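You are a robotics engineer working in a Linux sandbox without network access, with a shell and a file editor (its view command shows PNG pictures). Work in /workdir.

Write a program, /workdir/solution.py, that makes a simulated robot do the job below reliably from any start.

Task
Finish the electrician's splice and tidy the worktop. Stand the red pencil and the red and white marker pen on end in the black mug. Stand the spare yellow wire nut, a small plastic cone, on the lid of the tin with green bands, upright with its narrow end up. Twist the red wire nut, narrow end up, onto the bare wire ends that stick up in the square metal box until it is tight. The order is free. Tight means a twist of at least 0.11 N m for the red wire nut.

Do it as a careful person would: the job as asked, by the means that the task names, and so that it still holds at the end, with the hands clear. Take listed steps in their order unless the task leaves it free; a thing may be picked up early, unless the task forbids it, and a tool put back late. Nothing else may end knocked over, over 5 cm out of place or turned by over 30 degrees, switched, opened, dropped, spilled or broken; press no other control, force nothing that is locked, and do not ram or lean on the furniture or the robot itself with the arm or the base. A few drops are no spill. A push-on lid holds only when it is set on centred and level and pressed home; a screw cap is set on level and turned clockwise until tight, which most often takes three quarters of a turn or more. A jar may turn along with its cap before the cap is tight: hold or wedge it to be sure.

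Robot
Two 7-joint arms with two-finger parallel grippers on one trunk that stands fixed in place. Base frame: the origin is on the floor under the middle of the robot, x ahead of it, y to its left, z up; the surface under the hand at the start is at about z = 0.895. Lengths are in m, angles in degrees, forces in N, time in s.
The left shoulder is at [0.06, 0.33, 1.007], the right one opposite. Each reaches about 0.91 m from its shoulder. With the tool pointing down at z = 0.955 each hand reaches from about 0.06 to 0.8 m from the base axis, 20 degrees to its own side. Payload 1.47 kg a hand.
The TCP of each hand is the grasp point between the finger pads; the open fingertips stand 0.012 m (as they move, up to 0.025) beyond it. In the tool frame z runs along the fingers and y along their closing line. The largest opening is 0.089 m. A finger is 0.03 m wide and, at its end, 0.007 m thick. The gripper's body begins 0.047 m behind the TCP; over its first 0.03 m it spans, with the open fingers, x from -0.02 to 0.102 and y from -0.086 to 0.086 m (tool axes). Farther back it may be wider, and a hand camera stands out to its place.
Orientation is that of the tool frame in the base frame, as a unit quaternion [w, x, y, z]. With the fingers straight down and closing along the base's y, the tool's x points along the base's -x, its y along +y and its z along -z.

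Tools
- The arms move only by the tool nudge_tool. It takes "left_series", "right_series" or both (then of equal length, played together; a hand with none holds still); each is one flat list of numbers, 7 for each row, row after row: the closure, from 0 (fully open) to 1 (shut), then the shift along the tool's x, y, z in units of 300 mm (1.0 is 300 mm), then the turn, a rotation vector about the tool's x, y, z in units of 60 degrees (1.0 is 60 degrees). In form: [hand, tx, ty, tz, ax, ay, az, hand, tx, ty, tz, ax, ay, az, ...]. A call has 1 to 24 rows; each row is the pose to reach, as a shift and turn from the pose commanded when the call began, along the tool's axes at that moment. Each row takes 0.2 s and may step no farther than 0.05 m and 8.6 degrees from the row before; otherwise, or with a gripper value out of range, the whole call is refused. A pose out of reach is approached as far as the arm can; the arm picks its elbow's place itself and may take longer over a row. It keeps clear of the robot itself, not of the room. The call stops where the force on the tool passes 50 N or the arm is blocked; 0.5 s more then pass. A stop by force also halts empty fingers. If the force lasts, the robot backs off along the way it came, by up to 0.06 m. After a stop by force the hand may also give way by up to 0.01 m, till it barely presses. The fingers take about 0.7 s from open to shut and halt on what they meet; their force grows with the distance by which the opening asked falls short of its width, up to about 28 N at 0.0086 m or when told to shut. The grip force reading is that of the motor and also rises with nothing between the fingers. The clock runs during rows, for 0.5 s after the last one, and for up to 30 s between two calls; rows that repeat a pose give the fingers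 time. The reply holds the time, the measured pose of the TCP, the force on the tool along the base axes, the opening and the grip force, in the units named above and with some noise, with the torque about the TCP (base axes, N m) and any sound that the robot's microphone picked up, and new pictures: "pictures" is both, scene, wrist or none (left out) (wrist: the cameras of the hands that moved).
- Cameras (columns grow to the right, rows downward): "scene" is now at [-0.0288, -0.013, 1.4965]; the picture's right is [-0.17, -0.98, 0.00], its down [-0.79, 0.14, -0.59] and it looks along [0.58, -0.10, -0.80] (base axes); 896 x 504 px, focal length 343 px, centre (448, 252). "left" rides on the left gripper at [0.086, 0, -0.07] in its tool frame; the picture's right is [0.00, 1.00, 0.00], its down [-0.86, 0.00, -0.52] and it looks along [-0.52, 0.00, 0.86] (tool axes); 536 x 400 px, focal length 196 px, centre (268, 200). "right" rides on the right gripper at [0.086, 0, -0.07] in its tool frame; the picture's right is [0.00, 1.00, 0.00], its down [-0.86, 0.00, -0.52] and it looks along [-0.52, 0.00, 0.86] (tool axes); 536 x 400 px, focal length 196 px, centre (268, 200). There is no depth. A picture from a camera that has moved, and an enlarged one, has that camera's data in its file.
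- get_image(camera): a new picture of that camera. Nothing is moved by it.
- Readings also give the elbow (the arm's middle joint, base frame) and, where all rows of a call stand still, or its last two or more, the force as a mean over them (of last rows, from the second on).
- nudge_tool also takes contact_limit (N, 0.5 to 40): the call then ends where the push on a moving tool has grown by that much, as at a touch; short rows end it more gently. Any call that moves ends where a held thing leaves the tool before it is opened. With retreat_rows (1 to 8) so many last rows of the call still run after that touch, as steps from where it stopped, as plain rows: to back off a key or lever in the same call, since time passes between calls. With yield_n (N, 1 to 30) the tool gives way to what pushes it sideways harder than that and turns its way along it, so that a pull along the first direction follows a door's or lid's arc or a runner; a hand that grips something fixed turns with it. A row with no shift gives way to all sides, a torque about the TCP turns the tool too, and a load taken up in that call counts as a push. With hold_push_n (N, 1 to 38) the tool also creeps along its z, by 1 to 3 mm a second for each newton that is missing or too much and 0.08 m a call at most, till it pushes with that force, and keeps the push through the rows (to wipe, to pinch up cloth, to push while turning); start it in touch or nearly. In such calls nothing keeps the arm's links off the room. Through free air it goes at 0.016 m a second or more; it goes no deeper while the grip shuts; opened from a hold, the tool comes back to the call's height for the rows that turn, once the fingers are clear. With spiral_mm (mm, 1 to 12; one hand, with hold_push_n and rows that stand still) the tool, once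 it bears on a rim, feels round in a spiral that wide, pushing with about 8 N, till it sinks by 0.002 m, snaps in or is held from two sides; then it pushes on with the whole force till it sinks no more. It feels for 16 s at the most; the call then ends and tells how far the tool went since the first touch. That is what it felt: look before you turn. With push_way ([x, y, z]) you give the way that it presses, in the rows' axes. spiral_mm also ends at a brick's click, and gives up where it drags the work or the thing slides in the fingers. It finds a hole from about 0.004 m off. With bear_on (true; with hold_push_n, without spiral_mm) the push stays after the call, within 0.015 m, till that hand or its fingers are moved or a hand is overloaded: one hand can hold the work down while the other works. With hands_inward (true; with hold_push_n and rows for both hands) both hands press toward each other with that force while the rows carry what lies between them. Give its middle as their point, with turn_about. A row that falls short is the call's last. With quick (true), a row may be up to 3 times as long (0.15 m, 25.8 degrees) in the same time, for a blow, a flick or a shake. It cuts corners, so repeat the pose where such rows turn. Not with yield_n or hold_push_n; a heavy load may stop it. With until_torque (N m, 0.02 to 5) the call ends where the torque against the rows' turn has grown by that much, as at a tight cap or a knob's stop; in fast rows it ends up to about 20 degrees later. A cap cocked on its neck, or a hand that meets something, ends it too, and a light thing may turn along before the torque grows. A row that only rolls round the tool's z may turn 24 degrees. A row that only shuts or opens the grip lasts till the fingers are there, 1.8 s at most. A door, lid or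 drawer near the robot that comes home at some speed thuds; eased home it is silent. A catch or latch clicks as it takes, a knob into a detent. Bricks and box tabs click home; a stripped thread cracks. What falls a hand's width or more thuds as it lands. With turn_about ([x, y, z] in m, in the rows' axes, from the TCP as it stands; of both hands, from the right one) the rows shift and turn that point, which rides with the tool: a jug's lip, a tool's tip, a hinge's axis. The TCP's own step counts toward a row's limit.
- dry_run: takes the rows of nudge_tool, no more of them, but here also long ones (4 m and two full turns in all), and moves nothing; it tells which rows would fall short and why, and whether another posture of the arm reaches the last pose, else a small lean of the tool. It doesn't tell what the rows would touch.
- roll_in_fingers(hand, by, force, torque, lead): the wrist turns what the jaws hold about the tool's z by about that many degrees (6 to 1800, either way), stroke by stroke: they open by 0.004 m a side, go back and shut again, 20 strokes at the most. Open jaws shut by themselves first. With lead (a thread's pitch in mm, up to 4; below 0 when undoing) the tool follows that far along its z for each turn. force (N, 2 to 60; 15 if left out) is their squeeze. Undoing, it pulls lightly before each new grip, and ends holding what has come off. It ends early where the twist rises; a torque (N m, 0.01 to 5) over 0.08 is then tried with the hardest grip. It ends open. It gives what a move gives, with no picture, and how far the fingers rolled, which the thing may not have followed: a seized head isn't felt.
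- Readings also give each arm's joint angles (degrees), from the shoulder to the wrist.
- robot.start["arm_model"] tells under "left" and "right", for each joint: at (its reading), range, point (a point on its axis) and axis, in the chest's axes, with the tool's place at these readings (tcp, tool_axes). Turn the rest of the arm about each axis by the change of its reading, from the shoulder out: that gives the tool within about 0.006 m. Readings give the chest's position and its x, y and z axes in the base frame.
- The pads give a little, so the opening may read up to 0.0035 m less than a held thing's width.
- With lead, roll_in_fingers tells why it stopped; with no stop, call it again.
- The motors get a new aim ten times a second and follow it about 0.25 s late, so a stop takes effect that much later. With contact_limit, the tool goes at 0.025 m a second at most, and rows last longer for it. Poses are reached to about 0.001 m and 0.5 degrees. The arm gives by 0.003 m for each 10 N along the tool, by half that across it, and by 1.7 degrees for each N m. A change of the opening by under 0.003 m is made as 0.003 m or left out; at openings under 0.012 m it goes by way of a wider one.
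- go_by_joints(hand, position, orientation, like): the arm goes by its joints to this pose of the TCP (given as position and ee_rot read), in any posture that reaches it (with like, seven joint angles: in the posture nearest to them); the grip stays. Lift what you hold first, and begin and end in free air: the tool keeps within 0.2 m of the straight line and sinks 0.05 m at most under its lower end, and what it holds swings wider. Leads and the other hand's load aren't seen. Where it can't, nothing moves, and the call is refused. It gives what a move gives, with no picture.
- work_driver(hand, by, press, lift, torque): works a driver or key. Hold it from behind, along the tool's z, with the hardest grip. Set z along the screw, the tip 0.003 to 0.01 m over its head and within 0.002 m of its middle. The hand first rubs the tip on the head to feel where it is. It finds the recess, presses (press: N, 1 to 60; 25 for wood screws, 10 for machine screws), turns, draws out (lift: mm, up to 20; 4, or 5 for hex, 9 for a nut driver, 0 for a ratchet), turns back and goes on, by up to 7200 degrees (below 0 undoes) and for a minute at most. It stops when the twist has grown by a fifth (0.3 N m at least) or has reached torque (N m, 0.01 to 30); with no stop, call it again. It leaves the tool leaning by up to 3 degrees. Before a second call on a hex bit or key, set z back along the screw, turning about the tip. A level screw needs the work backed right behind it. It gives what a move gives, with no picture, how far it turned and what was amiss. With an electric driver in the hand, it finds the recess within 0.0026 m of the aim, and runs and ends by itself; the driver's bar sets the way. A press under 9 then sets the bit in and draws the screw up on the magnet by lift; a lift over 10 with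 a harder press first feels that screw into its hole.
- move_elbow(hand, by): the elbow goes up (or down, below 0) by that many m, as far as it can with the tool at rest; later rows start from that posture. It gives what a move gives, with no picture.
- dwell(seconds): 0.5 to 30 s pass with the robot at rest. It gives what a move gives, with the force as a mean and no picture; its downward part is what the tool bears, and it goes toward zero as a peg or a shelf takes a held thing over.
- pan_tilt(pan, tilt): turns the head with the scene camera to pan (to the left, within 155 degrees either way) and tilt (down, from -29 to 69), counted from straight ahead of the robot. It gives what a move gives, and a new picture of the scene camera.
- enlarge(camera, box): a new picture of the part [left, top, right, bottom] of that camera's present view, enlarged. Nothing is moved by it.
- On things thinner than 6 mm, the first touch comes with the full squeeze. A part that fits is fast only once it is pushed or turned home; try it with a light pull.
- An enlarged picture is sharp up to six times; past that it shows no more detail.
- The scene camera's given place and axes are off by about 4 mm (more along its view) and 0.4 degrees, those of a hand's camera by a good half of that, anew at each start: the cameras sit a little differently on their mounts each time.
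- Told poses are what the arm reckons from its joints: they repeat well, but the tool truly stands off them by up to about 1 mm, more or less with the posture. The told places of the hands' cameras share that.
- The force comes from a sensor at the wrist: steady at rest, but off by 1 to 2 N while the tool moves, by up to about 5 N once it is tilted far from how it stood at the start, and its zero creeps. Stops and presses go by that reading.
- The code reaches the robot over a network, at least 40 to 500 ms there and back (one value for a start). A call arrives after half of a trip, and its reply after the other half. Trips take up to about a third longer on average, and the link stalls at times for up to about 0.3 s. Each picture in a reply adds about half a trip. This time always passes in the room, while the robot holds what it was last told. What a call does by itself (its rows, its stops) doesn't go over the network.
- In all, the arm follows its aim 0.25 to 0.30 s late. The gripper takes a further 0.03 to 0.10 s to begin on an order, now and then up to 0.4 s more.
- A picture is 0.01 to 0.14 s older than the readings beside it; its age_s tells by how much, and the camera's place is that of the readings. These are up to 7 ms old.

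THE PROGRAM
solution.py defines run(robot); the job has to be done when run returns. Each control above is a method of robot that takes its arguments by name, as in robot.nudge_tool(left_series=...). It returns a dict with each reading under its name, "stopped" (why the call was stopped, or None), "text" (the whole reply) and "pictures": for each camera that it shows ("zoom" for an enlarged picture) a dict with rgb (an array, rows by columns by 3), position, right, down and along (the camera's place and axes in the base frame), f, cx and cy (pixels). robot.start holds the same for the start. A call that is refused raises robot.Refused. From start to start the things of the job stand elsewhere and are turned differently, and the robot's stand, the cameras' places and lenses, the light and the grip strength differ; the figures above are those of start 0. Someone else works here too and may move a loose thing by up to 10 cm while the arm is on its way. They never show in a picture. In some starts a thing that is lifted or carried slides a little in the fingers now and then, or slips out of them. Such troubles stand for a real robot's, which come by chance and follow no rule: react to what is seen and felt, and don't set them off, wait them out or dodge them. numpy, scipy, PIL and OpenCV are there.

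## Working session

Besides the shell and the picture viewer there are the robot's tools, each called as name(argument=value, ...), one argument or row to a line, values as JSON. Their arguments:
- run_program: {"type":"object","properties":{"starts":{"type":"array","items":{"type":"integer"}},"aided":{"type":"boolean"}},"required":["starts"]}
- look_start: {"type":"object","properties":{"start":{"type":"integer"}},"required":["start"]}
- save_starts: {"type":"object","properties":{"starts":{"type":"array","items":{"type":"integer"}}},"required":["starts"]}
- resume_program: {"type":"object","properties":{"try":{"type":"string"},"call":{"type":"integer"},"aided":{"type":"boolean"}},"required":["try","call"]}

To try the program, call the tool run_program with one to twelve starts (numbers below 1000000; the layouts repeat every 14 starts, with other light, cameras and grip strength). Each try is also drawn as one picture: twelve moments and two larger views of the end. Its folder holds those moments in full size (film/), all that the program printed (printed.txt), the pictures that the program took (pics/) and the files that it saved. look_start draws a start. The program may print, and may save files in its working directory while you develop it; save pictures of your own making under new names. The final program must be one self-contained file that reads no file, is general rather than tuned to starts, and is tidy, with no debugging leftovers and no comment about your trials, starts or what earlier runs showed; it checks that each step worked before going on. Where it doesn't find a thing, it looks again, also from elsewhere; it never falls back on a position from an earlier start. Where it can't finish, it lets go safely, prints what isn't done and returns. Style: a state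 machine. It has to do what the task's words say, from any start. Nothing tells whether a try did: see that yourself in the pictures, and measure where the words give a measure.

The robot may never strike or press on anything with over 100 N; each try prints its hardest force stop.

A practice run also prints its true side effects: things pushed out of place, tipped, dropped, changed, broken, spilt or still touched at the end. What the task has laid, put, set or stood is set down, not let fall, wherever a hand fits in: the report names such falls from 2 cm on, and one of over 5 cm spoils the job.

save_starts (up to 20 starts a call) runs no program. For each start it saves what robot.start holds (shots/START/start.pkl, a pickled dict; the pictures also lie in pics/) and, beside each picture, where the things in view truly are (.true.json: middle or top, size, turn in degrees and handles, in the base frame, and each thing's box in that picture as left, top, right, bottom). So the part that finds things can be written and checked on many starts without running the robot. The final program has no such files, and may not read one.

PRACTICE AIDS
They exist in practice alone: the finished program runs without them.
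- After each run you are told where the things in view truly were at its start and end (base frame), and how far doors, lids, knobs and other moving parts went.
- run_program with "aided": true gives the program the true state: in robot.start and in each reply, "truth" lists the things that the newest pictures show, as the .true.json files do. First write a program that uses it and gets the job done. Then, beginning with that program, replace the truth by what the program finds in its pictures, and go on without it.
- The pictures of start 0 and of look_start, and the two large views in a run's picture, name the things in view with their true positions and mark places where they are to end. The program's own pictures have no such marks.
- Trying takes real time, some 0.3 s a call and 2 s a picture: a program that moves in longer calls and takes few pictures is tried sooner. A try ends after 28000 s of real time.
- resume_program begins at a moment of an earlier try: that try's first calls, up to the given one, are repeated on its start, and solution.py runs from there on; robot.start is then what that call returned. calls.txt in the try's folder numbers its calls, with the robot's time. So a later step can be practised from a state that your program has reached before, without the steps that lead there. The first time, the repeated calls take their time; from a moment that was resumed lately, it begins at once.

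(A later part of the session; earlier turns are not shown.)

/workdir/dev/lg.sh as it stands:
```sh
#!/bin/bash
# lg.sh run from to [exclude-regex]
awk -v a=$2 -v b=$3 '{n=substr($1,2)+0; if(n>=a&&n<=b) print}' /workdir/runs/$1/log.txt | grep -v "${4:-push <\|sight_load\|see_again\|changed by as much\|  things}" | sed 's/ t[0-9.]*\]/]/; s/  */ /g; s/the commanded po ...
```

run_program(
  starts=[56,57,60,62,64,65],
  aided=true,
)

```text
start 56: the program ran to its end; ended at 330 s after 237 calls; force stops 0; side effects: none; picture: runs/020_start56/film.png
truly, at the start (base frame, m): pencil middle [0.384, -0.253, 0.899], turned -108.0 degrees; mug2 top [0.496, 0.421, 0.902], turned 103.0 degrees; marker pen middle [0.456, 0.223, 0.904], turned 70.0 degrees; yellow wire nut middle [0.51, -0.395, 0.908], turned -92.0 degrees; enamel tin middle [0.63, -0.475, 0.955], turned -28.0 degrees; junction box middle [0.593, 0.02, 0.925], turned -161.0 degrees; red wire nut middle [0.47, 0.05, 0.908], turned 180.0 degrees; long driver bit middle [0.635, -0.15, 0.898], turned -92.0 degrees; spare mug middle [0.492, 0.438, 0.942], turned 103.0 degrees; brass knob middle [0.65, -0.33, 0.91], turned 180.0 degrees
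truly, at the end (base frame, m): pencil middle [0.384, -0.253, 0.899], turned -108.0 degrees; mug2 top [0.496, 0.421, 0.902], turned 103.0 degrees; marker pen middle [0.456, 0.223, 0.904], turned 70.0 degrees; yellow wire nut middle [0.63, -0.448, 1.028], turned -140.0 degrees; enamel tin middle [0.63, -0.475, 0.955], turned -28.0 degrees; junction box middle [0.594, 0.02, 0.925], turned -161.0 degrees; spare mug middle [0.492, 0.438, 0.942], turned 103.0 degrees
truly, parts that move: flat battery release tab slides from 0 (shut) to 2 (open) mm: -0 at the start, -0 to -0 on the way, -0 at the end; peninsula end upper drawer slides from 0 (shut) to 434 (open) mm: 0 at the start, 0 to 0 on the way, 0 at the end; driver battery release tab slides from 0 (shut) to 2 (open) mm: -0 at the start, -0 to -0 on the way, -0 at the end; peninsula middle first door turns from 0 (shut) to 100 (open) degrees: 0 at the start, 0 to 0 on the way, 0 at the end; impact driver direction slider slides from 0 (shut) to 8 (open) mm: 0 at the start, 0 to 0 on the way, 0 at the end; impact driver trigger slides from 0 (shut) to 8 (open) mm: -0 at the start, -0 to -0 on the way, -0 at the end; third hinge screw slides from 0 (shut) to 13 (open) mm: 13 at the start, 13 to 13 on the way, 13 at the end; fourth hinge screw slides from 0 (shut) to 13 (open) mm: 13 at the start, 13 to 13 on the way, 13 at the end
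red nut: it is no longer in the fingers
yellow nut: it is no longer in the fingers
Not done: the marker pen does not stand in the mug.
Not done: the pencil does not stand in the mug.

start 57: the program ran to its end; ended at 1361 s after 901 calls; force stops 0; side effects: nut yellow tipped; nut yellow was dropped, not set down; yellow wire nut was let fall 10 cm into its place; picture: runs/020_start57/film.png
truly, at the start (base frame, m): pencil middle [0.487, -0.233, 0.899], turned -147.0 degrees; mug2 top [0.605, 0.328, 0.902], turned 8.0 degrees; marker pen middle [0.519, 0.354, 0.904], turned 79.0 degrees; yellow wire nut middle [0.603, -0.109, 0.908], turned -98.0 degrees; enamel tin middle [0.566, -0.014, 0.955], turned 96.0 degrees; junction box middle [0.622, 0.168, 0.925], turned 178.0 degrees; red wire nut middle [0.52, 0.1, 0.908], turned 180.0 degrees; spare mug middle [0.623, 0.33, 0.942], turned 8.0 degrees
truly, at the end (base frame, m): pencil middle [0.487, -0.233, 0.899], turned -147.0 degrees; mug2 top [0.605, 0.328, 0.902], turned 8.0 degrees; marker pen middle [0.519, 0.354, 0.904], turned 79.0 degrees; yellow wire nut middle [0.628, -0.039, 0.903], turned -22.0 degrees; enamel tin middle [0.568, -0.016, 0.955], turned 97.0 degrees; junction box middle [0.623, 0.167, 0.925], turned 177.0 degrees; long driver bit middle [0.685, -0.1, 0.898], turned -92.0 degrees; red wire nut middle [0.623, 0.167, 0.97], turned -172.0 degrees; brass knob middle [0.7, -0.282, 0.91], turned -179.0 degrees; hinged door blank middle [0.873, -0.145, 0.912], turned -90.0 degrees; drawer front middle [0.8, 0.18, 0.904], turned -90.0 degrees; spare mug middle [0.623, 0.33, 0.942], turned 8.0 degrees
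truly, parts that move: flat battery release tab slides from 0 (shut) to 2 (open) mm: -0 at the start, -0 to -0 on the way, -0 at the end; peninsula end upper drawer slides from 0 (shut) to 434 (open) mm: 0 at the start, 0 to 0 on the way, 0 at the end; driver battery release tab slides from 0 (shut) to 2 (open) mm: -0 at the start, -0 to -0 on the way, -0 at the end; peninsula middle first door turns from 0 (shut) to 100 (open) degrees: 0 at the start, 0 to 0 on the way, 0 at the end; second hinge screw slides from 0 (shut) to 13 (open) mm: 0 at the start, 0 to 0 on the way, 0 at the end; first hinge screw slides from 0 (shut) to 13 (open) mm: 0 at the start, 0 to 0 on the way, 0 at the end; drill battery release tab slides from 0 (shut) to 2 (open) mm: -0 at the start, -0 to -0 on the way, -0 at the end; impact driver direction slider slides from 0 (shut) to 8 (open) mm: 0 at the start, 0 to 0 on the way, 0 at the end
red nut: it is no longer in the fingers
red nut: the right hand has no room or reach where it is to go
yellow nut: it is no longer in the fingers
yellow nut: the fingertips did not come down on what it lies on
yellow nut: the yellow nut is no longer as it was seen
yellow nut: the yellow nut is no longer as it was seen
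yellow nut: the fingertips did not come down on what it lies on
yellow nut: the right hand was stopped: stopped in row 6 (right hand): the force on the tool changed by as much as was asked; the commanded pose now lies on the row's line, as far along as the tool got
yellow nut: the fingers did not shut on it
yellow nut: the yellow nut is no longer as it was seen
yellow nut: the yellow nut is no longer as it was seen
BUDGET

start 60: the program ran to its end; ended at 373 s after 273 calls; force stops 0; side effects: none; picture: runs/020_start60/film.png
truly, at the start (base frame, m): pencil middle [0.664, -0.017, 0.899], turned 76.0 degrees; marker pen middle [0.662, 0.306, 0.904], turned -89.0 degrees; yellow wire nut middle [0.557, 0.042, 0.908], turned 16.0 degrees; enamel tin middle [0.551, -0.132, 0.955], turned 113.0 degrees; junction box middle [0.517, 0.253, 0.925], turned 90.0 degrees; red wire nut middle [0.57, 0.1, 0.908], turned 180.0 degrees
truly, at the end (base frame, m): pencil middle [0.664, -0.017, 0.899], turned 76.0 degrees; mug2 top [0.687, 0.521, 0.902], turned -148.0 degrees; marker pen middle [0.662, 0.306, 0.904], turned -89.0 degrees; yellow wire nut middle [0.551, -0.133, 1.028], turned 15.0 degrees; enamel tin middle [0.551, -0.132, 0.955], turned 113.0 degrees; junction box middle [0.518, 0.251, 0.925], turned 87.0 degrees
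truly, parts that move: peninsula end upper drawer slides from 0 (shut) to 434 (open) mm: 0 at the start, 0 to 0 on the way, 0 at the end; flat battery release tab slides from 0 (shut) to 2 (open) mm: -0 at the start, -0 to -0 on the way, -0 at the end; peninsula middle first door turns from 0 (shut) to 100 (open) degrees: 0 at the start, 0 to 0 on the way, 0 at the end; driver battery release tab slides from 0 (shut) to 2 (open) mm: -0 at the start, -0 to -0 on the way, -0 at the end
red nut: it is no longer in the fingers
yellow nut: it is no longer in the fingers
yellow nut: the left arm was stopped: stopped (left hand): the held thing left the tool; the commanded pose is now the measured one
Not done: the marker pen does not stand in the mug.
Not done: the pencil does not stand in the mug.

start 62: the program ran to its end; ended at 723 s after 453 calls; force stops 0; side effects: nut yellow tipped; nut yellow was dropped, not set down; yellow wire nut was let fall 10 cm into its place; picture: runs/020_start62/film.png
truly, at the start (base frame, m): pencil middle [0.603, -0.181, 0.899], turned -1.0 degrees; mug2 top [0.459, 0.295, 0.902], turned -16.0 degrees; marker pen middle [0.643, 0.073, 0.904], turned -151.0 degrees; yellow wire nut middle [0.658, -0.287, 0.908], turned 122.0 degrees; enamel tin middle [0.525, -0.305, 0.955], turned 105.0 degrees; junction box middle [0.65, 0.19, 0.925], turned 180.0 degrees; spare mug middle [0.476, 0.29, 0.942], turned -16.0 degrees; red wire nut middle [0.52, 0.15, 0.908], turned 180.0 degrees
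truly, at the end (base frame, m): pencil middle [0.566, -0.091, 0.899], turned -5.0 degrees; marker pen middle [0.643, 0.073, 0.904], turned -151.0 degrees; yellow wire nut middle [0.557, -0.248, 0.903], turned 34.0 degrees; enamel tin middle [0.525, -0.305, 0.955], turned 105.0 degrees; junction box middle [0.65, 0.188, 0.925], turned -178.0 degrees
truly, parts that move: flat battery release tab slides from 0 (shut) to 2 (open) mm: -0 at the start, -0 to -0 on the way, -0 at the end; peninsula end upper drawer slides from 0 (shut) to 434 (open) mm: 0 at the start, 0 to 0 on the way, 0 at the end; peninsula middle first door turns from 0 (shut) to 100 (open) degrees: 0 at the start, 0 to 0 on the way, 0 at the end; impact driver direction slider slides from 0 (shut) to 8 (open) mm: 0 at the start, 0 to 0 on the way, 0 at the end; impact driver trigger slides from 0 (shut) to 8 (open) mm: -0 at the start, -0 to -0 on the way, -0 at the end; driver battery release tab slides from 0 (shut) to 2 (open) mm: -0 at the start, -0 to -0 on the way, -0 at the end; cordless drill direction slider slides from 0 (shut) to 8 (open) mm: 0 at the start, 0 to 0 on the way, 0 at the end; fourth hinge screw slides from 0 (shut) to 13 (open) mm: 13 at the start, 13 to 13 on the way, 13 at the end
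red nut: it is no longer in the fingers
yellow nut: the right hand was stopped: stopped in row 8 (right hand): the force on the tool changed by as much as was asked; the commanded pose now lies on the row's line, as far along as the tool got
yellow nut: it is no longer in the fingers
yellow nut: no hand can take it where it lies; the others go first
yellow nut: no hand can take it where it lies; the others go first
yellow nut: the right hand has no room or reach where it is to go
yellow nut: no hand can take it where it lies; the others go first
yellow nut: no hand can take it where it lies; the others go first
yellow nut: no hand can take it where it lies; the others go first
yellow nut: no hand can take it where it lies; the others go first
yellow nut: the right hand has no room or reach where it is to go
yellow nut: no hand can take it where it lies; the others go first
yellow nut: no hand can take it where it lies; the others go first
Not done: the yellow wire nut does not stand on the tin.
Not done: the marker pen does not stand in the mug.
Not done: the pencil does not stand in the mug.

start 64: the program ran to its end; ended at 429 s after 312 calls; force stops 0; side effects: none; picture: runs/020_start64/film.png
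truly, at the start (base frame, m): pencil middle [0.622, -0.062, 0.899], turned 95.0 degrees; mug2 top [0.541, 0.333, 0.902], turned 83.0 degrees; marker pen middle [0.681, 0.431, 0.904], turned 76.0 degrees; yellow wire nut middle [0.578, -0.089, 0.908], turned -166.0 degrees; enamel tin middle [0.511, -0.265, 0.955], turned 107.0 degrees; junction box middle [0.672, 0.135, 0.925], turned 91.0 degrees; spare mug middle [0.543, 0.351, 0.942], turned 83.0 degrees; red wire nut middle [0.57, 0.1, 0.908], turned -180.0 degrees
truly, at the end (base frame, m): pencil middle [0.622, -0.062, 0.899], turned 95.0 degrees; mug2 top [0.541, 0.333, 0.902], turned 83.0 degrees; marker pen middle [0.681, 0.431, 0.904], turned 76.0 degrees; yellow wire nut middle [0.51, -0.265, 1.028], turned 174.0 degrees; enamel tin middle [0.511, -0.265, 0.955], turned 107.0 degrees; junction box middle [0.674, 0.134, 0.925], turned 92.0 degrees
truly, parts that move: peninsula end upper drawer slides from 0 (shut) to 434 (open) mm: 0 at the start, 0 to 0 on the way, 0 at the end; flat battery release tab slides from 0 (shut) to 2 (open) mm: -0 at the start, -0 to -0 on the way, -0 at the end; driver battery release tab slides from 0 (shut) to 2 (open) mm: -0 at the start, -0 to -0 on the way, -0 at the end; peninsula middle first door turns from 0 (shut) to 100 (open) degrees: 0 at the start, 0 to 0 on the way, 0 at the end
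red nut: it is no longer in the fingers
red nut: the left arm was stopped: stopped (left hand): the held thing left the tool; the commanded pose is now the measured one
yellow nut: it is no longer in the fingers
Not done: the marker pen does not stand in the mug.
Not done: the pencil does not stand in the mug.

start 65: the program ran to its end; ended at 729 s after 570 calls; force stops 0; side effects: none; picture: runs/020_start65/film.png
truly, at the start (base frame, m): pencil middle [0.618, -0.221, 0.899], turned 71.0 degrees; mug2 top [0.504, 0.34, 0.902], turned -14.0 degrees; marker pen middle [0.458, 0.177, 0.904], turned -5.0 degrees; yellow wire nut middle [0.555, -0.361, 0.908], turned 101.0 degrees; enamel tin middle [0.457, -0.365, 0.955], turned -136.0 degrees; junction box middle [0.627, 0.093, 0.925], turned -115.0 degrees; red wire nut middle [0.52, 0.1, 0.908], turned 180.0 degrees; spare mug middle [0.522, 0.335, 0.942], turned -14.0 degrees
truly, at the end (base frame, m): pencil middle [0.618, -0.221, 0.899], turned 71.0 degrees; mug2 top [0.504, 0.34, 0.902], turned -14.0 degrees; marker pen middle [0.458, 0.177, 0.904], turned -5.0 degrees; yellow wire nut middle [0.455, -0.367, 1.028], turned -28.0 degrees; enamel tin middle [0.457, -0.365, 0.955], turned -136.0 degrees; junction box middle [0.63, 0.093, 0.925], turned -119.0 degrees
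truly, parts that move: flat battery release tab slides from 0 (shut) to 2 (open) mm: -0 at the start, -0 to -0 on the way, -0 at the end; peninsula end upper drawer slides from 0 (shut) to 434 (open) mm: 0 at the start, 0 to 0 on the way, 0 at the end; driver battery release tab slides from 0 (shut) to 2 (open) mm: -0 at the start, -0 to -0 on the way, -0 at the end; peninsula middle first door turns from 0 (shut) to 100 (open) degrees: 0 at the start, 0 to 0 on the way, 0 at the end; first hinge screw slides from 0 (shut) to 13 (open) mm: 0 at the start, 0 to 0 on the way, 0 at the end; second hinge screw slides from 0 (shut) to 13 (open) mm: 0 at the start, 0 to 0 on the way, 0 at the end; impact driver direction slider slides from 0 (shut) to 8 (open) mm: 0 at the start, 0 to 0 on the way, 0 at the end; drill battery release tab slides from 0 (shut) to 2 (open) mm: -0 at the start, -0 to -0 on the way, -0 at the end
red nut: it is no longer in the fingers
red nut: the left arm was stopped: stopped (left hand): the held thing left the tool; the commanded pose is now the measured one
yellow nut: it is no longer in the fingers
yellow nut: the right hand was stopped: stopped in row 2 (right hand): the force on the tool changed by as much as was asked; the commanded pose now lies on the row's line, as far along as the tool got
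yellow nut: the yellow nut is no longer as it was seen
yellow nut: the fingers did not shut on it
Not done: the marker pen does not stand in the mug.
Not done: the pencil does not stand in the mug.
```

```bash
cd /workdir/dev; python3 sm.py 020 700; X='push <\|changed by as much\|  things\|fit <\|<tin\|<box\|look_at_place\|STATE survey\|STATE locate\|STATE recover\|STATE carry\|STATE approach\|STATE grip\|carried at\|find '; W=150 ./lg.sh 020_start56 140 237 "$X"; echo; W=150 ./lg.sh 020_start57 230 620 "$X" | head -60
```

```text
020_start56 [237 t329.9 39:SOUND thud; 40:it is no longer in the fingers; 73:set_down red nut right; 184:SOUND thud; 185:it is no longer in the fingers; 234:MOVED yellow nut 30
020_start57 [901 t1360.9 40:it is no longer in the fingers; 66:the right hand has no room or reach where ; 99:set_down red nut right; 138:set_down red nut right; 178:set_down red nut left; 213:set_down red nut left; 251:set_down red nut left; 372:SOUND thud; 373:it is no longer in the fingers; 440:the fingertips did not come down on what i; 500:the yellow nut is no longer as it was seen; 560:the yellow nut is no longer as it was seen; 625:the fingertips did not come down on what i; 688:the force on the tool changed by as much a; 754:the fingers did not shut on it; 816:the yellow nut is no longer as it was seen; 873:the yellow nut is no longer as it was seen; 901:BUDGET
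020_start60 [273 t372.8 39:SOUND thud; 40:it is no longer in the fingers; 66:set_down red nut left; 120:MOVED box 5; 121:MOVED box 6; 129:MOVED red nut 4; 181:SOUND thud; 182:it is no longer in the fingers; 216:SOUND thud; 216:the held thing left the tool; the commande; 217:MOVED yellow nut 9
020_start62 [453 t715.6 39:SOUND thud; 40:it is no longer in the fingers; 66:set_down red nut left; 172:MOVED pencil 97; 172:the force on the tool changed by as much a; 206:it is no longer in the fingers; 225:no hand can take it where it lies; the oth; 246:no hand can take it where it lies; the oth; 275:the right hand has no room or reach where ; 295:no hand can take it where it lies; the oth; 316:no hand can take it where it lies; the oth; 338:no hand can take it where it lies; the oth; 366:miss; 371:no hand can take it where it lies; the oth; 399:the right hand has no room or reach where ; 420:no hand can take it where it lies; the oth; 442:no hand can take it where it lies; the oth
020_start64 [312 t429.3 41:SOUND thud; 42:it is no longer in the fingers; 78:set_down red nut right; 116:set_down red nut right; 164:SOUND thud; 164:the held thing left the tool; the commande; 259:it is no longer in the fingers
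020_start65 [570 t728.5 41:SOUND thud; 42:it is no longer in the fingers; 77:set_down red nut right; 128:SOUND thud; 128:the held thing left the tool; the commande; 177:MOVED box 5; 178:MOVED box 5; 229:miss; 249:SOUND thud; 250:it is no longer in the fingers; 314:miss; 327:the force on the tool changed by as much a; 391:the yellow nut is no longer as it was seen; 461:the fingers did not shut on it; 524:miss; 533:miss; 551:edge; 552:edge
[152] stopped nudge_tool stopped in row 3 (left hand): the torque grew by the amount asked; 
[155] draw_tight True
[159] STATE check red nut left q [29 29 2 67 -1 83 58]
[169] look_down <yellow nut [ 0.511 -0.396 0.908] ax [0. 0. 1.] s0.94 err [ 0.9 -0.5]>
[173] grasp (right, <pose [ 0.506 -0.397 0.927] yaw 15 tilt 15>, 0.3749, False)
[177] see_again <yellow nut [ 0.511 -0.395 0.908] ax [0. 0. 1.] s0.96 err [1.3 0.3]>
[184] SOUND thud
[185] DROPPED yellow nut
[185] TROUBLE it is no longer in the fingers
[202] look_down <yellow nut [ 0.595 -0.346 0.902] ax [ 1. -0.08 0. ] s0.91 err [ 1.5 -1. ]>
[205] look_down <yellow nut [ 0.596 -0.346 0.902] ax [ 0.99 -0.11 0. ] s0.94 err [ 1.9 -0.6]>
[206] grasp (right, <pose [ 0.606 -0.347 0.923] yaw -6 tilt -20>, 3.9506, False)
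[210] see_again <yellow nut [ 0.595 -0.346 0.902] ax [ 0.99 -0.11 0. ] s0.89 err [ 1.1 -0.5]>
[214] feel True foot None <pose [ 0.605 -0.347 0.923] yaw -6 tilt -20>
[216] STATE set_on_tin yellow nut right q [-2 34 -1 68 2 98 4]
[221] TRUTH in hand yellow nut [-3.2 -0.3 0.4] tilt 3 thought 90 w 0.0156
[222] TRUTH in hand yellow nut [-3.2 -0.3 0.4] tilt 3 thought 90 w 0.0156
[222] confirm_place True
[224] feel True foot [ 0.6312 -0.4782 1.0187] <pose [ 0.636 -0.458 1.042] yaw 255 tilt 70>
[225] TRUTH in hand yellow nut [-3.6 -0.7 0.9] tilt 2 thought 90 w 0.0151
[226] TRUTH in hand yellow nut [-3.6 -0.7 0.9] tilt 2 thought 90 w 0.0151
[226] confirm_place True
[228] STATE check yellow nut right q [ 19 40 -14 65 -56 104 110]
[234] TRUTH moved yellow nut [0.632, -0.478, 1.028] -> [ 0.63 -0.448 1.028] -140.0 0 since 233
[235] STATE finish yellow nut right q [-12 -3 -2 105 0 63 0]
[237] STATE finish red nut right q [-51 -18 -4 93 -1 105 -65]
[237] STATE report red nut right q [-51 -18 -4 93 -1 105 -65]

[237] look_down <red nut [0.471 0.118 0.902] ax [0. 1. 0.] s0.91 err [-0.2 -1.9]>
[238] grasp (left, <pose [0.471 0.128 0.923] yaw 90 tilt -20>, 0.1608, True)
[244] see_again <red nut [0.472 0.119 0.902] ax [0. 1. 0.] s0.90 err [ 0.7 -1. ]>
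[249] feel True foot None <pose [0.472 0.129 0.923] yaw 90 tilt -20>
[251] STATE set_down red nut left q [ 20 -6 -2 127 24 56 95]
[257] feel True foot [ 0.5303 -0.1198 0.8956] <pose [ 0.515 -0.128 0.921] yaw 30 tilt 62>
[276] look_down <red nut [ 0.531 -0.121 0.908] ax [0. 0. 1.] s0.94 err [ 0.7 -1.2]>
[277] grasp (left, <pose [ 0.531 -0.121 0.924] yaw 255 tilt 0>, 0.0107, False)
[282] see_again <red nut [ 0.531 -0.12 0.908] ax [0. 0. 1.] s0.94 err [ 0.5 -0.3]>
[287] see_again <red nut [ 0.531 -0.121 0.908] ax [0. 0. 1.] s0.94 err [ 1. -0.6]>
[287] sight_twice <red nut [ 0.531 -0.12 0.908] ax [0. 0. 1.] s0.94 err [ 0.7 -0.5]>
[298] STATE seat red nut left q [ 40 40 7 61 -4 80 -59]
[302] TRUTH in hand red nut [-0.4 -0.1 0.5] tilt 0 thought 90 w 0.0155
[302] see_again <wire [0.622 0.168 0.962] ax [0. 0. 1.] s0.87 err [ 0.2 -0.1]>
[303] TRUTH in hand red nut [-0.4 -0.1 -0.5] tilt 0 thought 90 w 0.0155
[303] see_again <wire [0.622 0.168 0.962] ax [0. 0. 1.] s0.87 err [0.3 0. ]>
[307] feel True foot [0.6214 0.1681 0.9632] <pose [0.621 0.168 0.992] yaw 74 tilt -0>
[307] STATE twist red nut left q [17 22 -1 84 1 74 89]
[332] stopped nudge_tool stopped in row 4 (left hand): the torque grew by the amount asked; 
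[335] draw_tight True
[339] STATE check red nut left q [15 22 1 78 0 80 53]
[353] look_down <yellow nut [ 0.603 -0.11 0.908] ax [0. 0. 1.] s0.83 err [ 0.4 -0.9]>
[357] grasp (right, <pose [ 0.606 -0.114 0.927] yaw -60 tilt -15>, 0.3768, False)
[362] see_again <yellow nut [ 0.6 -0.107 0.908] ax [0. 0. 1.] s0.93 err [-2.5 2.3]>
[372] SOUND thud
[373] DROPPED yellow nut
[373] TROUBLE it is no longer in the fingers
[428] look_down <yellow nut [ 0.701 -0.286 0.902] ax [-0.4 -0.92 0. ] s0.50 err [ 73.2 -246.7]>
[429] grasp (right, <pose [ 0.697 -0.295 0.923] yaw 247 tilt -20>, 2.4926, False)
[433] see_again <yellow nut [ 0.703 -0.275 0.902] ax [-0.45 -0.89 0. ] s0.64 err [ 75.1 -236.2]>
[440] feel True foot None <pose [ 0.698 -0.284 0.928] yaw 243 tilt -20>
[440] TROUBLE the fingertips did not come down on what it lies on
[491] look_down <yellow nut [ 0.707 -0.292 0.902] ax [ 1. -0.1 0. ] s0.59 err [ 79.2 -253.1]>
[495] grasp (right, <pose [ 0.707 -0.292 0.919] yaw 14 tilt 0>, 0.2753, True)
[500] TROUBLE the yellow nut is no longer as it was seen
[550] look_down <yellow nut [ 0.705 -0.293 0.902] ax [-1. -0.09 0. ] s0.56 err [ 77.5 -253.7]>
[554] grasp (right, <pose [ 0.695 -0.294 0.923] yaw 185 tilt -20>, 2.3599, False)
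[560] TROUBLE the yellow nut is no longer as it was seen
[615] look_down <yellow nut [ 0.702 -0.286 0.902] ax [-0.36 -0.93 0. ] s0.51 err [ 73.9 -246.5]>
[616] grasp (right, <pose [ 0.698 -0.295 0.924] yaw 249 tilt -30>, 3.2442, False)
[619] see_again <yellow nut [ 0.705 -0.275 0.902] ax [-0.47 -0.88 0. ] s0.59 err [ 76.8 -235.6]>
```

```bash
cd /workdir/dev; X='push <\|changed by as much\|  things\|fit <\|<tin\|<box\|look_at_place\|STATE survey\|STATE locate\|STATE recover\|STATE carry\|STATE approach\|STATE grip\|carried at\|find \|TRUTH in hand\|confirm'; W=140 ./lg.sh 020_start57 40 236 "$X"; echo; W=140 ./lg.sh 020_start65 250 570 "$X"; sed -n '228,236p' ../runs/020_start56/calls.txt | cut -c1-150
```

```text
[40] DROPPED red nut
[40] TROUBLE it is no longer in the fingers
[58] look_down <red nut [ 0.504 -0.001 0.902] ax [0.36 0.93 0. ] s0.92 err [ 0.2 -0.5]>
[61] grasp (right, <pose [0.491 0.005 0.921] yaw 159 tilt -15>, 4.7428, True)
[66] see_again <red nut [ 0.507 -0.001 0.902] ax [0.42 0.91 0. ] s0.90 err [ 3.2 -0.5]>
[66] TROUBLE the right hand has no room or reach where it is to go
[87] look_down <red nut [ 0.504 -0.003 0.902] ax [0.33 0.94 0. ] s0.80 err [-0. -3.]>
[88] grasp (right, <pose [0.491 0.002 0.921] yaw 161 tilt -15>, 5.2851, True)
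[93] see_again <red nut [ 0.507 -0. 0.902] ax [0.39 0.92 0. ] s0.89 err [ 3.4 -0.3]>
[97] feel True foot None <pose [0.494 0.006 0.925] yaw 157 tilt -15>
[99] STATE set_down red nut right q [ 46 10 -4 107 -16 58 -107]
[104] feel True foot [0.4697 0.0595 0.8943] <pose [0.47 0.074 0.926] yaw 90 tilt -15>
[126] look_down <red nut [0.471 0.059 0.902] ax [ 1. -0.02 0. ] s0.87 err [ 0.9 -2.5]>
[127] grasp (right, <pose [0.467 0.06 0.922] yaw 159 tilt -15>, 0.1257, True)
[132] see_again <red nut [0.473 0.061 0.902] ax [ 1. -0.02 0. ] s0.92 err [ 3. -0.4]>
[136] feel True foot None <pose [0.469 0.063 0.923] yaw 160 tilt -15>
[138] STATE set_down red nut right q [ 45 14 5 101 -18 60 -102]
[141] feel True foot [0.4404 0.001 0.8904] <pose [0.438 0.005 0.923] yaw 120 tilt -15>
[163] look_down <red nut [0.438 0.001 0.902] ax [ 0.5 -0.87 0. ] s0.93 err [-2.3 -1.9]>
[167] grasp (left, <pose [0.438 0.001 0.918] yaw 210 tilt 0>, 0.1504, True)
[172] see_again <red nut [0.441 0.004 0.902] ax [ 0.44 -0.9 0. ] s0.90 err [1.3 0.9]>
[176] feel True foot None <pose [0.441 0.004 0.918] yaw 206 tilt -0>
[178] STATE set_down red nut left q [ 31 6 10 110 -1 63 -112]
[183] feel True foot [ 0.4703 -0.0897 0.8916] <pose [ 0.47 -0.09 0.92] yaw 240 tilt -0>
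[202] look_down <red nut [ 0.469 -0.092 0.902] ax [ 0.89 -0.46 0. ] s0.95 err [0.3 0.1]>
[203] grasp (left, <pose [ 0.469 -0.092 0.918] yaw 243 tilt 0>, 0.0107, True)
[207] see_again <red nut [ 0.47 -0.09 0.902] ax [ 0.89 -0.46 0. ] s0.92 err [1.1 1.5]>
[211] feel True foot None <pose [ 0.47 -0.091 0.918] yaw 243 tilt 0>
[213] STATE set_down red nut left q [ 44 23 2 88 -1 69 -71]
[218] feel True foot [0.4704 0.1195 0.8916] <pose [0.471 0.119 0.92 ] yaw -0 tilt -0>

[250] DROPPED yellow nut
[250] TROUBLE it is no longer in the fingers
[314] look_down None
[317] look_down <yellow nut [ 0.71 -0.274 0.902] ax [-0.41 0.91 0. ] s0.55 err [144.3 167.8]>
[318] grasp (right, <pose [ 0.706 -0.265 0.923] yaw 114 tilt -20>, 3.3101, False)
[323] see_again <yellow nut [ 0.705 -0.282 0.902] ax [-0.62 0.78 0. ] s0.53 err [139.3 160. ]>
[385] look_down <yellow nut [ 0.707 -0.292 0.902] ax [ 0.99 -0.12 0. ] s0.62 err [140.6 149.5]>
[386] grasp (right, <pose [ 0.707 -0.292 0.919] yaw 13 tilt 0>, 0.2826, True)
[391] TROUBLE the yellow nut is no longer as it was seen
[447] look_down <yellow nut [ 0.708 -0.274 0.902] ax [-1. -0.06 0. ] s0.55 err [142. 168.5]>
[448] grasp (right, <pose [ 0.698 -0.274 0.923] yaw 183 tilt -20>, 2.4919, False)
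[454] see_again <yellow nut [ 0.706 -0.281 0.902] ax [-0.97 0.25 0. ] s0.52 err [139.8 160.6]>
[459] feel True foot None <pose [ 0.696 -0.279 0.924] yaw 166 tilt -20>
[461] TROUBLE the fingers did not shut on it
[524] look_down None
[533] look_down None
[536] look_down <yellow nut [ 0.567 -0.445 0.902] ax [ 0.59 -0.81 0. ] s0.94 err [ 1.5 -2.8]>
[537] grasp (right, <pose [ 0.573 -0.453 0.923] yaw -54 tilt -20>, 0.0531, False)
[542] see_again <yellow nut [ 0.564 -0.443 0.902] ax [ 0.59 -0.81 0. ] s0.70 err [-2.1 -0.7]>
[546] feel True foot None <pose [ 0.57 -0.451 0.924] yaw -54 tilt -20>
[548] STATE set_on_tin yellow nut right q [-16 24 -4 84 13 89 33]
[556] feel True foot [ 0.4552 -0.367 1.0148] <pose [ 0.45 -0.347 1.038] yaw -75 tilt 70>
[560] STATE check yellow nut right q [ 26 -13 6 132 -63 94 123]
[567] STATE finish yellow nut right q [ -5 -41 0 137 0 69 0]
[570] STATE finish red nut right q [-52 -18 -4 93 -1 105 -66]
[570] STATE report red nut right q [-52 -18 -4 93 -1 105 -66]
228 320.0 s nudge_tool
229 321.5 s go_by_joints
230 323.1 s go_by_joints
231 323.1 s get_image
232 323.3 s enlarge
233 325.4 s go_by_joints
234 327.3 s go_by_joints
235 327.3 s enlarge
236 329.9 s go_by_joints
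```

```bash
cd /workdir/dev; ls; wc -l p*.py; cat build.sh; cat p5_dev.py; cat old/p5_clean.py
```

```text
aided1.py
base0.py
build.sh
common.py
data.py
ed.py
kin0.py
lg.sh
mont.py
old
p1_geometry.py
p2_camera.py
p2_vision.py
p3_motion.py
p4_job.py
p5_dev.py
rec.py
sm.py
t_b.py
t_box.py
t_c.py
t_cls.py
t_col.py
t_d.py
t_dim.py
t_e.py
t_f.py
t_find.py
t_h.py
t_inbox.py
t_lying.py
t_lying2.py
t_lying3.py
t_misc.py
t_mug.py
t_mug2.py
t_mug3.py
t_mug4.py
t_mug5.py
t_n.py
t_nutcls.py
t_nutfit.py
t_nutloc.py
t_nutv.py
t_plan.py
t_reach.py
t_ref.py
t_s.py
t_self.py
t_tilt.py
t_v.py
t_wrist.py
t_y.py
  325 p1_geometry.py
   75 p2_camera.py
  435 p2_vision.py
  360 p3_motion.py
  581 p4_job.py
  108 p5_dev.py
 1884 total
#!/bin/bash
cd /workdir/dev
if [ "$1" = final ]; then cat p1_geometry.py p2_vision.py p3_motion.py p4_job.py > ../solution.py
else cat p1_geometry.py p2_vision.py p3_motion.py p4_job.py p5_dev.py > ../solution.py; fi
python3 -m py_compile ../solution.py && rm -rf ../__pycache__; python3 -m pyflakes ../solution.py 2>/dev/null | head


# ---- development wrapper: logs, records, guards
import pickle, time, traceback, builtins
NAMES={'pencil':'pencil','marker pen':'marker','yellow wire nut':'yellow nut','red wire nut':'red nut','enamel tin':'tin','junction box':'box','mug2':'mug'}
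class Budget(Exception): pass
class Rec:
    def __init__(s,robot):
        s.r=robot; s.start=robot.start; s.Refused=robot.Refused; s.n=0; s.truth={}; s.pics=[]; s.tag=''; s.src='start'; s.last=robot.start; s.job=None; s.lines=[]; s.inhand=None; s.note(robot.start,'start')
    def log(s,*a):
        s.lines.append(f"[{s.n} t{s.last.get('t')}] "+' '.join(str(x) for x in a))
    def note(s,rep,name):
        if 't' in rep: s.last=dict(s.last,**rep)
        J=s.job
        for t in rep.get('truth',[]) or []:
            if t['name'] in NAMES:
                n=NAMES[t['name']]; old=s.truth.get(n); c=np.array(t.get('centre',t.get('top')))
                held=J and J.arm.load and J.arm.load.name==n
                if old and not held and np.linalg.norm(c-np.array(old.get('centre',old.get('top'))))>0.004: s.log('  TRUTH moved',n,old.get('centre',old.get('top')),'->',c,t['yaw'],t.get('tilt'),'since',old['at'])
                s.truth[n]=dict(t,at=s.n)
                if held and (rep.get('pictures') or {}):
                    side=J.arm.side; P=Pose(np.array(s.last[side+'_position']),Rotation.from_quat(np.roll(s.last[side+'_ee_rot'],-1)).as_matrix())
                    ax=heading(t['yaw'])*np.cos(np.radians(t['tilt']))+UP*np.sin(np.radians(t['tilt']))
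                    s.log('  TRUTH in hand',n,((P.to_tool(c)-J.arm.load.held.centre)*1000).round(1),'tilt',t['tilt'],'thought',round(np.degrees(np.arcsin(np.clip(J.arm.load.carried(P).axis[2],-1,1)))),'w',s.last[side+'_width'])
        for c,p in (rep.get('pictures') or {}).items():
            d={k:v for k,v in p.items() if k!='rgb'}; d['png']=cv2.imencode('.png',np.asarray(p['rgb'])[...,::-1])[1].tobytes()
            s.pics.append(dict(cam=c,src=getattr(s,'src',c),n=s.n,tag=s.tag,data=d,truth=dict(s.truth),things=J and {k:(t.centre,t.axis) for k,t in J.things.items()},read={k:v for k,v in s.last.items() if k.startswith(('left_','right_'))}))
        if rep.get('stopped'): s.log('  stopped',name,str(rep['stopped'])[:85])
        for k in rep:
            if 'sound' in k or 'heard' in k: s.log('  SOUND',rep[k])
    def __getattr__(s,name):
        f=getattr(s.r,name)
        def g(**kw):
            if s.n>900: raise Budget()
            s.src=kw.get('camera','scene')
            try: rep=f(**kw)
            except s.Refused as ex: s.log('  REFUSED',name,ex,np.round(kw.get('like',0)),np.round(kw.get('position',0),3)); raise
            s.n+=1; s.note(rep,name); J=s.job
            if J and J.arm.load and name=='go_by_joints':
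                p=np.array(s.last[J.arm.side+'_position'])
                s.log('   carried at',p.round(3),'EDGE' if p[0]<J.bench.front+0.04 else '')
            return rep
        return g
def run(robot):
    np.set_printoptions(precision=4,suppress=True,linewidth=200)
    rec=Rec(robot); job=Job(rec); rec.job=job
    def err(t):
        T=rec.truth.get('box' if t.name=='wire' else t.name)
        return '' if not T else f"err {((t.centre-np.array(T.get('centre',T.get('top'))))[:2]*1000).round(1)}"
    def fmt(v):
        if isinstance(v,Thing): return f"<{v.name} {v.centre.round(3)} ax {v.axis.round(2)} s{v.score:.2f} {err(v)}>"
        if isinstance(v,Pose): return f"<pose {v.position.round(3)} yaw {v.yaw:.0f} tilt {v.tilt:.0f}>"
        if isinstance(v,(tuple,list)): return '('+', '.join(fmt(x) for x in v)+')'
        return f'{v:.4f}' if isinstance(v,float) else str(v)
    def wrapm(name,state):
        f=getattr(job,name)
        def g(*a,**k):
            if state: rec.tag=name+' '+job.piece; rec.log('STATE',name,job.piece,job.arm.side,'q',job.arm.joints.round().astype(int))
            else: old=rec.tag; rec.tag=old+'/'+name
            try: r=f(*a,**k)
            except Trouble as e:
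                if state: rec.log('TROUBLE',e)
                raise
            finally:
                if not state: rec.tag=old
            if name=='survey': rec.log('  things',*[fmt(t) for t in job.things.values()])
            if name=='choose_grasp': r_=(job.arm.side,job.grasp.pose,float(job.grasp.cost),job.detour); rec.log('  grasp',fmt(r_))
            elif not state: rec.log('  ',name,fmt(r))
            return r
        setattr(job,name,g)
    for n in 'survey locate approach grip carry seat regrip twist set_on_tin put_in_mug set_down check recover finish give_up report'.split(): wrapm(n,True)
    for n in 'look_down look_at_place see_again sight_twice confirm_place choose_grasp draw_tight'.split(): wrapm(n,False)
    for arm in job.arms.values():
        def feel(*a,_f=arm.feel,_arm=arm,**k):
            r=_f(*a,**k); rec.log('   feel',r,'foot',_arm.load and _arm.pose.to_base(_arm.load.foot),fmt(_arm.pose)); return r
        arm.feel=feel
        def rows(r,_f=arm.rows,_arm=arm,**k):
            out=_f(r,**k)
            if 'hold_push_n' in k: rec.log('   push',fmt(_arm.pose),'z',_arm.pose.position[2],'tz',_arm.read('torque')[2])
            return out
        arm.rows=rows
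    global best_fits
    _bf=best_fits
    def best_fits(*a,**k):
        r=_bf(*a,**k)
        if r and (any(w in rec.tag for w in('see_again',)) or r[0].name in PENS and r[0].centre[2]>TABLE+0.03): rec.log('      fit',fmt(r[0]))
        return r
    global find
    _f=find
    def find(*a,**k):
        r=_f(*a,**k)
        if any(w in rec.tag for w in('confirm','finish')): rec.log('      find',rec.src,fmt(r[:2]))
        return r
    import random; rnd=random.Random(int(abs(robot.start['left_position'][0]*1e4))); dropped=set() #EXP
    job.setbacks.update(marker=20,pencil=20) #EXP
    def carry(_f=job.carry): #EXP
        if job.piece in NUTS and job.piece not in dropped and job.arm.load: #EXP
            dropped.add(job.piece); a=job.arm; p=a.pose #EXP
            try: a.move(Pose.facing(p.yaw+rnd.uniform(-30,30),rnd.uniform(15,30)).shifted(p.position+UP*rnd.uniform(0.03,0.09)),0.01) #EXP
            except Trouble: pass #EXP
            a.open_to(0.04); a.open_to(0.0); rec.log('DROPPED',job.piece) #EXP
        return _f() #EXP
    job.carry=carry #EXP
    try: job.run()
    except Budget: print('BUDGET'); rec.log('BUDGET')
    except Exception: print(traceback.format_exc()[-700:]); rec.log(traceback.format_exc())
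    finally:
        open('log.txt','w').write('\n'.join(rec.lines)+'\n'); pickle.dump(rec.pics,open('rec.pkl','wb'))


# ---- development wrapper: logs, records, guards
import pickle, time, traceback, builtins
NAMES={'pencil':'pencil','marker pen':'marker','yellow wire nut':'yellow nut','red wire nut':'red nut','enamel tin':'tin','junction box':'box','mug2':'mug'}
class Budget(Exception): pass
class Rec:
    def __init__(s,robot):
        s.r=robot; s.start=robot.start; s.Refused=robot.Refused; s.n=0; s.truth={}; s.pics=[]; s.tag=''; s.src='start'; s.last=robot.start; s.job=None; s.lines=[]; s.inhand=None; s.note(robot.start,'start')
    def log(s,*a):
        s.lines.append(f"[{s.n} t{s.last.get('t')}] "+' '.join(str(x) for x in a))
    def note(s,rep,name):
        if 't' in rep: s.last=dict(s.last,**rep)
        J=s.job
        for t in rep.get('truth',[]) or []:
            if t['name'] in NAMES:
                n=NAMES[t['name']]; old=s.truth.get(n); c=np.array(t.get('centre',t.get('top')))
                held=J and J.arm.load and J.arm.load.name==n
                if old and not held and np.linalg.norm(c-np.array(old.get('centre',old.get('top'))))>0.004: s.log('  TRUTH moved',n,old.get('centre',old.get('top')),'->',c,t['yaw'],t.get('tilt'),'since',old['at'])
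                s.truth[n]=dict(t,at=s.n)
                if held and (rep.get('pictures') or {}):
                    side=J.arm.side; P=Pose(np.array(s.last[side+'_position']),Rotation.from_quat(np.roll(s.last[side+'_ee_rot'],-1)).as_matrix())
                    ax=heading(t['yaw'])*np.cos(np.radians(t['tilt']))+UP*np.sin(np.radians(t['tilt']))
                    s.log('  TRUTH in hand',n,((P.to_tool(c)-J.arm.load.held.centre)*1000).round(1),'tilt',t['tilt'],'thought',round(np.degrees(np.arcsin(np.clip(J.arm.load.carried(P).axis[2],-1,1)))),'w',s.last[side+'_width'])
        for c,p in (rep.get('pictures') or {}).items():
            d={k:v for k,v in p.items() if k!='rgb'}; d['png']=cv2.imencode('.png',np.asarray(p['rgb'])[...,::-1])[1].tobytes()
            s.pics.append(dict(cam=c,src=getattr(s,'src',c),n=s.n,tag=s.tag,data=d,truth=dict(s.truth),things=J and {k:(t.centre,t.axis) for k,t in J.things.items()},read={k:v for k,v in s.last.items() if k.startswith(('left_','right_'))}))
        if rep.get('stopped'): s.log('  stopped',name,str(rep['stopped'])[:85])
        for k in rep:
            if 'sound' in k or 'heard' in k: s.log('  SOUND',rep[k])
    def __getattr__(s,name):
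        f=getattr(s.r,name)
        def g(**kw):
            if s.n>900: raise Budget()
            s.src=kw.get('camera','scene')
            try: rep=f(**kw)
            except s.Refused as ex: s.log('  REFUSED',name,ex,np.round(kw.get('like',0)),np.round(kw.get('position',0),3)); raise
            s.n+=1; s.note(rep,name); J=s.job
            if J and J.arm.load and name=='go_by_joints':
                p=np.array(s.last[J.arm.side+'_position'])
                s.log('   carried at',p.round(3),'EDGE' if p[0]<J.bench.front+0.04 else '')
            return rep
        return g
def run(robot):
    np.set_printoptions(precision=4,suppress=True,linewidth=200)
    rec=Rec(robot); job=Job(rec); rec.job=job
    def err(t):
        T=rec.truth.get('box' if t.name=='wire' else t.name)
        return '' if not T else f"err {((t.centre-np.array(T.get('centre',T.get('top'))))[:2]*1000).round(1)}"
    def fmt(v):
        if isinstance(v,Thing): return f"<{v.name} {v.centre.round(3)} ax {v.axis.round(2)} s{v.score:.2f} {err(v)}>"
        if isinstance(v,Pose): return f"<pose {v.position.round(3)} yaw {v.yaw:.0f} tilt {v.tilt:.0f}>"
        if isinstance(v,(tuple,list)): return '('+', '.join(fmt(x) for x in v)+')'
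        return f'{v:.4f}' if isinstance(v,float) else str(v)
    def wrapm(name,state):
        f=getattr(job,name)
        def g(*a,**k):
            if state: rec.tag=name+' '+job.piece; rec.log('STATE',name,job.piece,job.arm.side,'q',job.arm.joints.round().astype(int))
            else: old=rec.tag; rec.tag=old+'/'+name
            try: r=f(*a,**k)
            except Trouble as e:
                if state: rec.log('TROUBLE',e)
                raise
            finally:
                if not state: rec.tag=old
            if name=='survey': rec.log('  things',*[fmt(t) for t in job.things.values()])
            if name=='choose_grasp': r_=(job.arm.side,job.grasp.pose,float(job.grasp.cost),job.detour); rec.log('  grasp',fmt(r_))
            elif not state: rec.log('  ',name,fmt(r))
            return r
        setattr(job,name,g)
    for n in 'survey locate approach grip carry seat regrip twist set_on_tin put_in_mug set_down check recover finish give_up report'.split(): wrapm(n,True)
    for n in 'look_down look_at_place see_again sight_twice confirm_place choose_grasp draw_tight'.split(): wrapm(n,False)
    for arm in job.arms.values():
        def feel(*a,_f=arm.feel,_arm=arm,**k):
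            r=_f(*a,**k); rec.log('   feel',r,'foot',_arm.load and _arm.pose.to_base(_arm.load.foot),fmt(_arm.pose)); return r
        arm.feel=feel
        def rows(r,_f=arm.rows,_arm=arm,**k):
            out=_f(r,**k)
            if 'hold_push_n' in k: rec.log('   push',fmt(_arm.pose),'z',_arm.pose.position[2],'tz',_arm.read('torque')[2])
            return out
        arm.rows=rows
    global best_fits
    _bf=best_fits
    def best_fits(*a,**k):
        r=_bf(*a,**k)
        if r and (any(w in rec.tag for w in('see_again',)) or r[0].name in PENS and r[0].centre[2]>TABLE+0.03): rec.log('      fit',fmt(r[0]))
        return r
    global find
    _f=find
    def find(*a,**k):
        r=_f(*a,**k)
        if any(w in rec.tag for w in('confirm','finish')): rec.log('      find',rec.src,fmt(r[:2]))
        return r
    try: job.run()
    except Budget: print('BUDGET'); rec.log('BUDGET')
    except Exception: print(traceback.format_exc()[-700:]); rec.log(traceback.format_exc())
    finally:
        open('log.txt','w').write('\n'.join(rec.lines)+'\n'); pickle.dump(rec.pics,open('rec.pkl','wb'))
```

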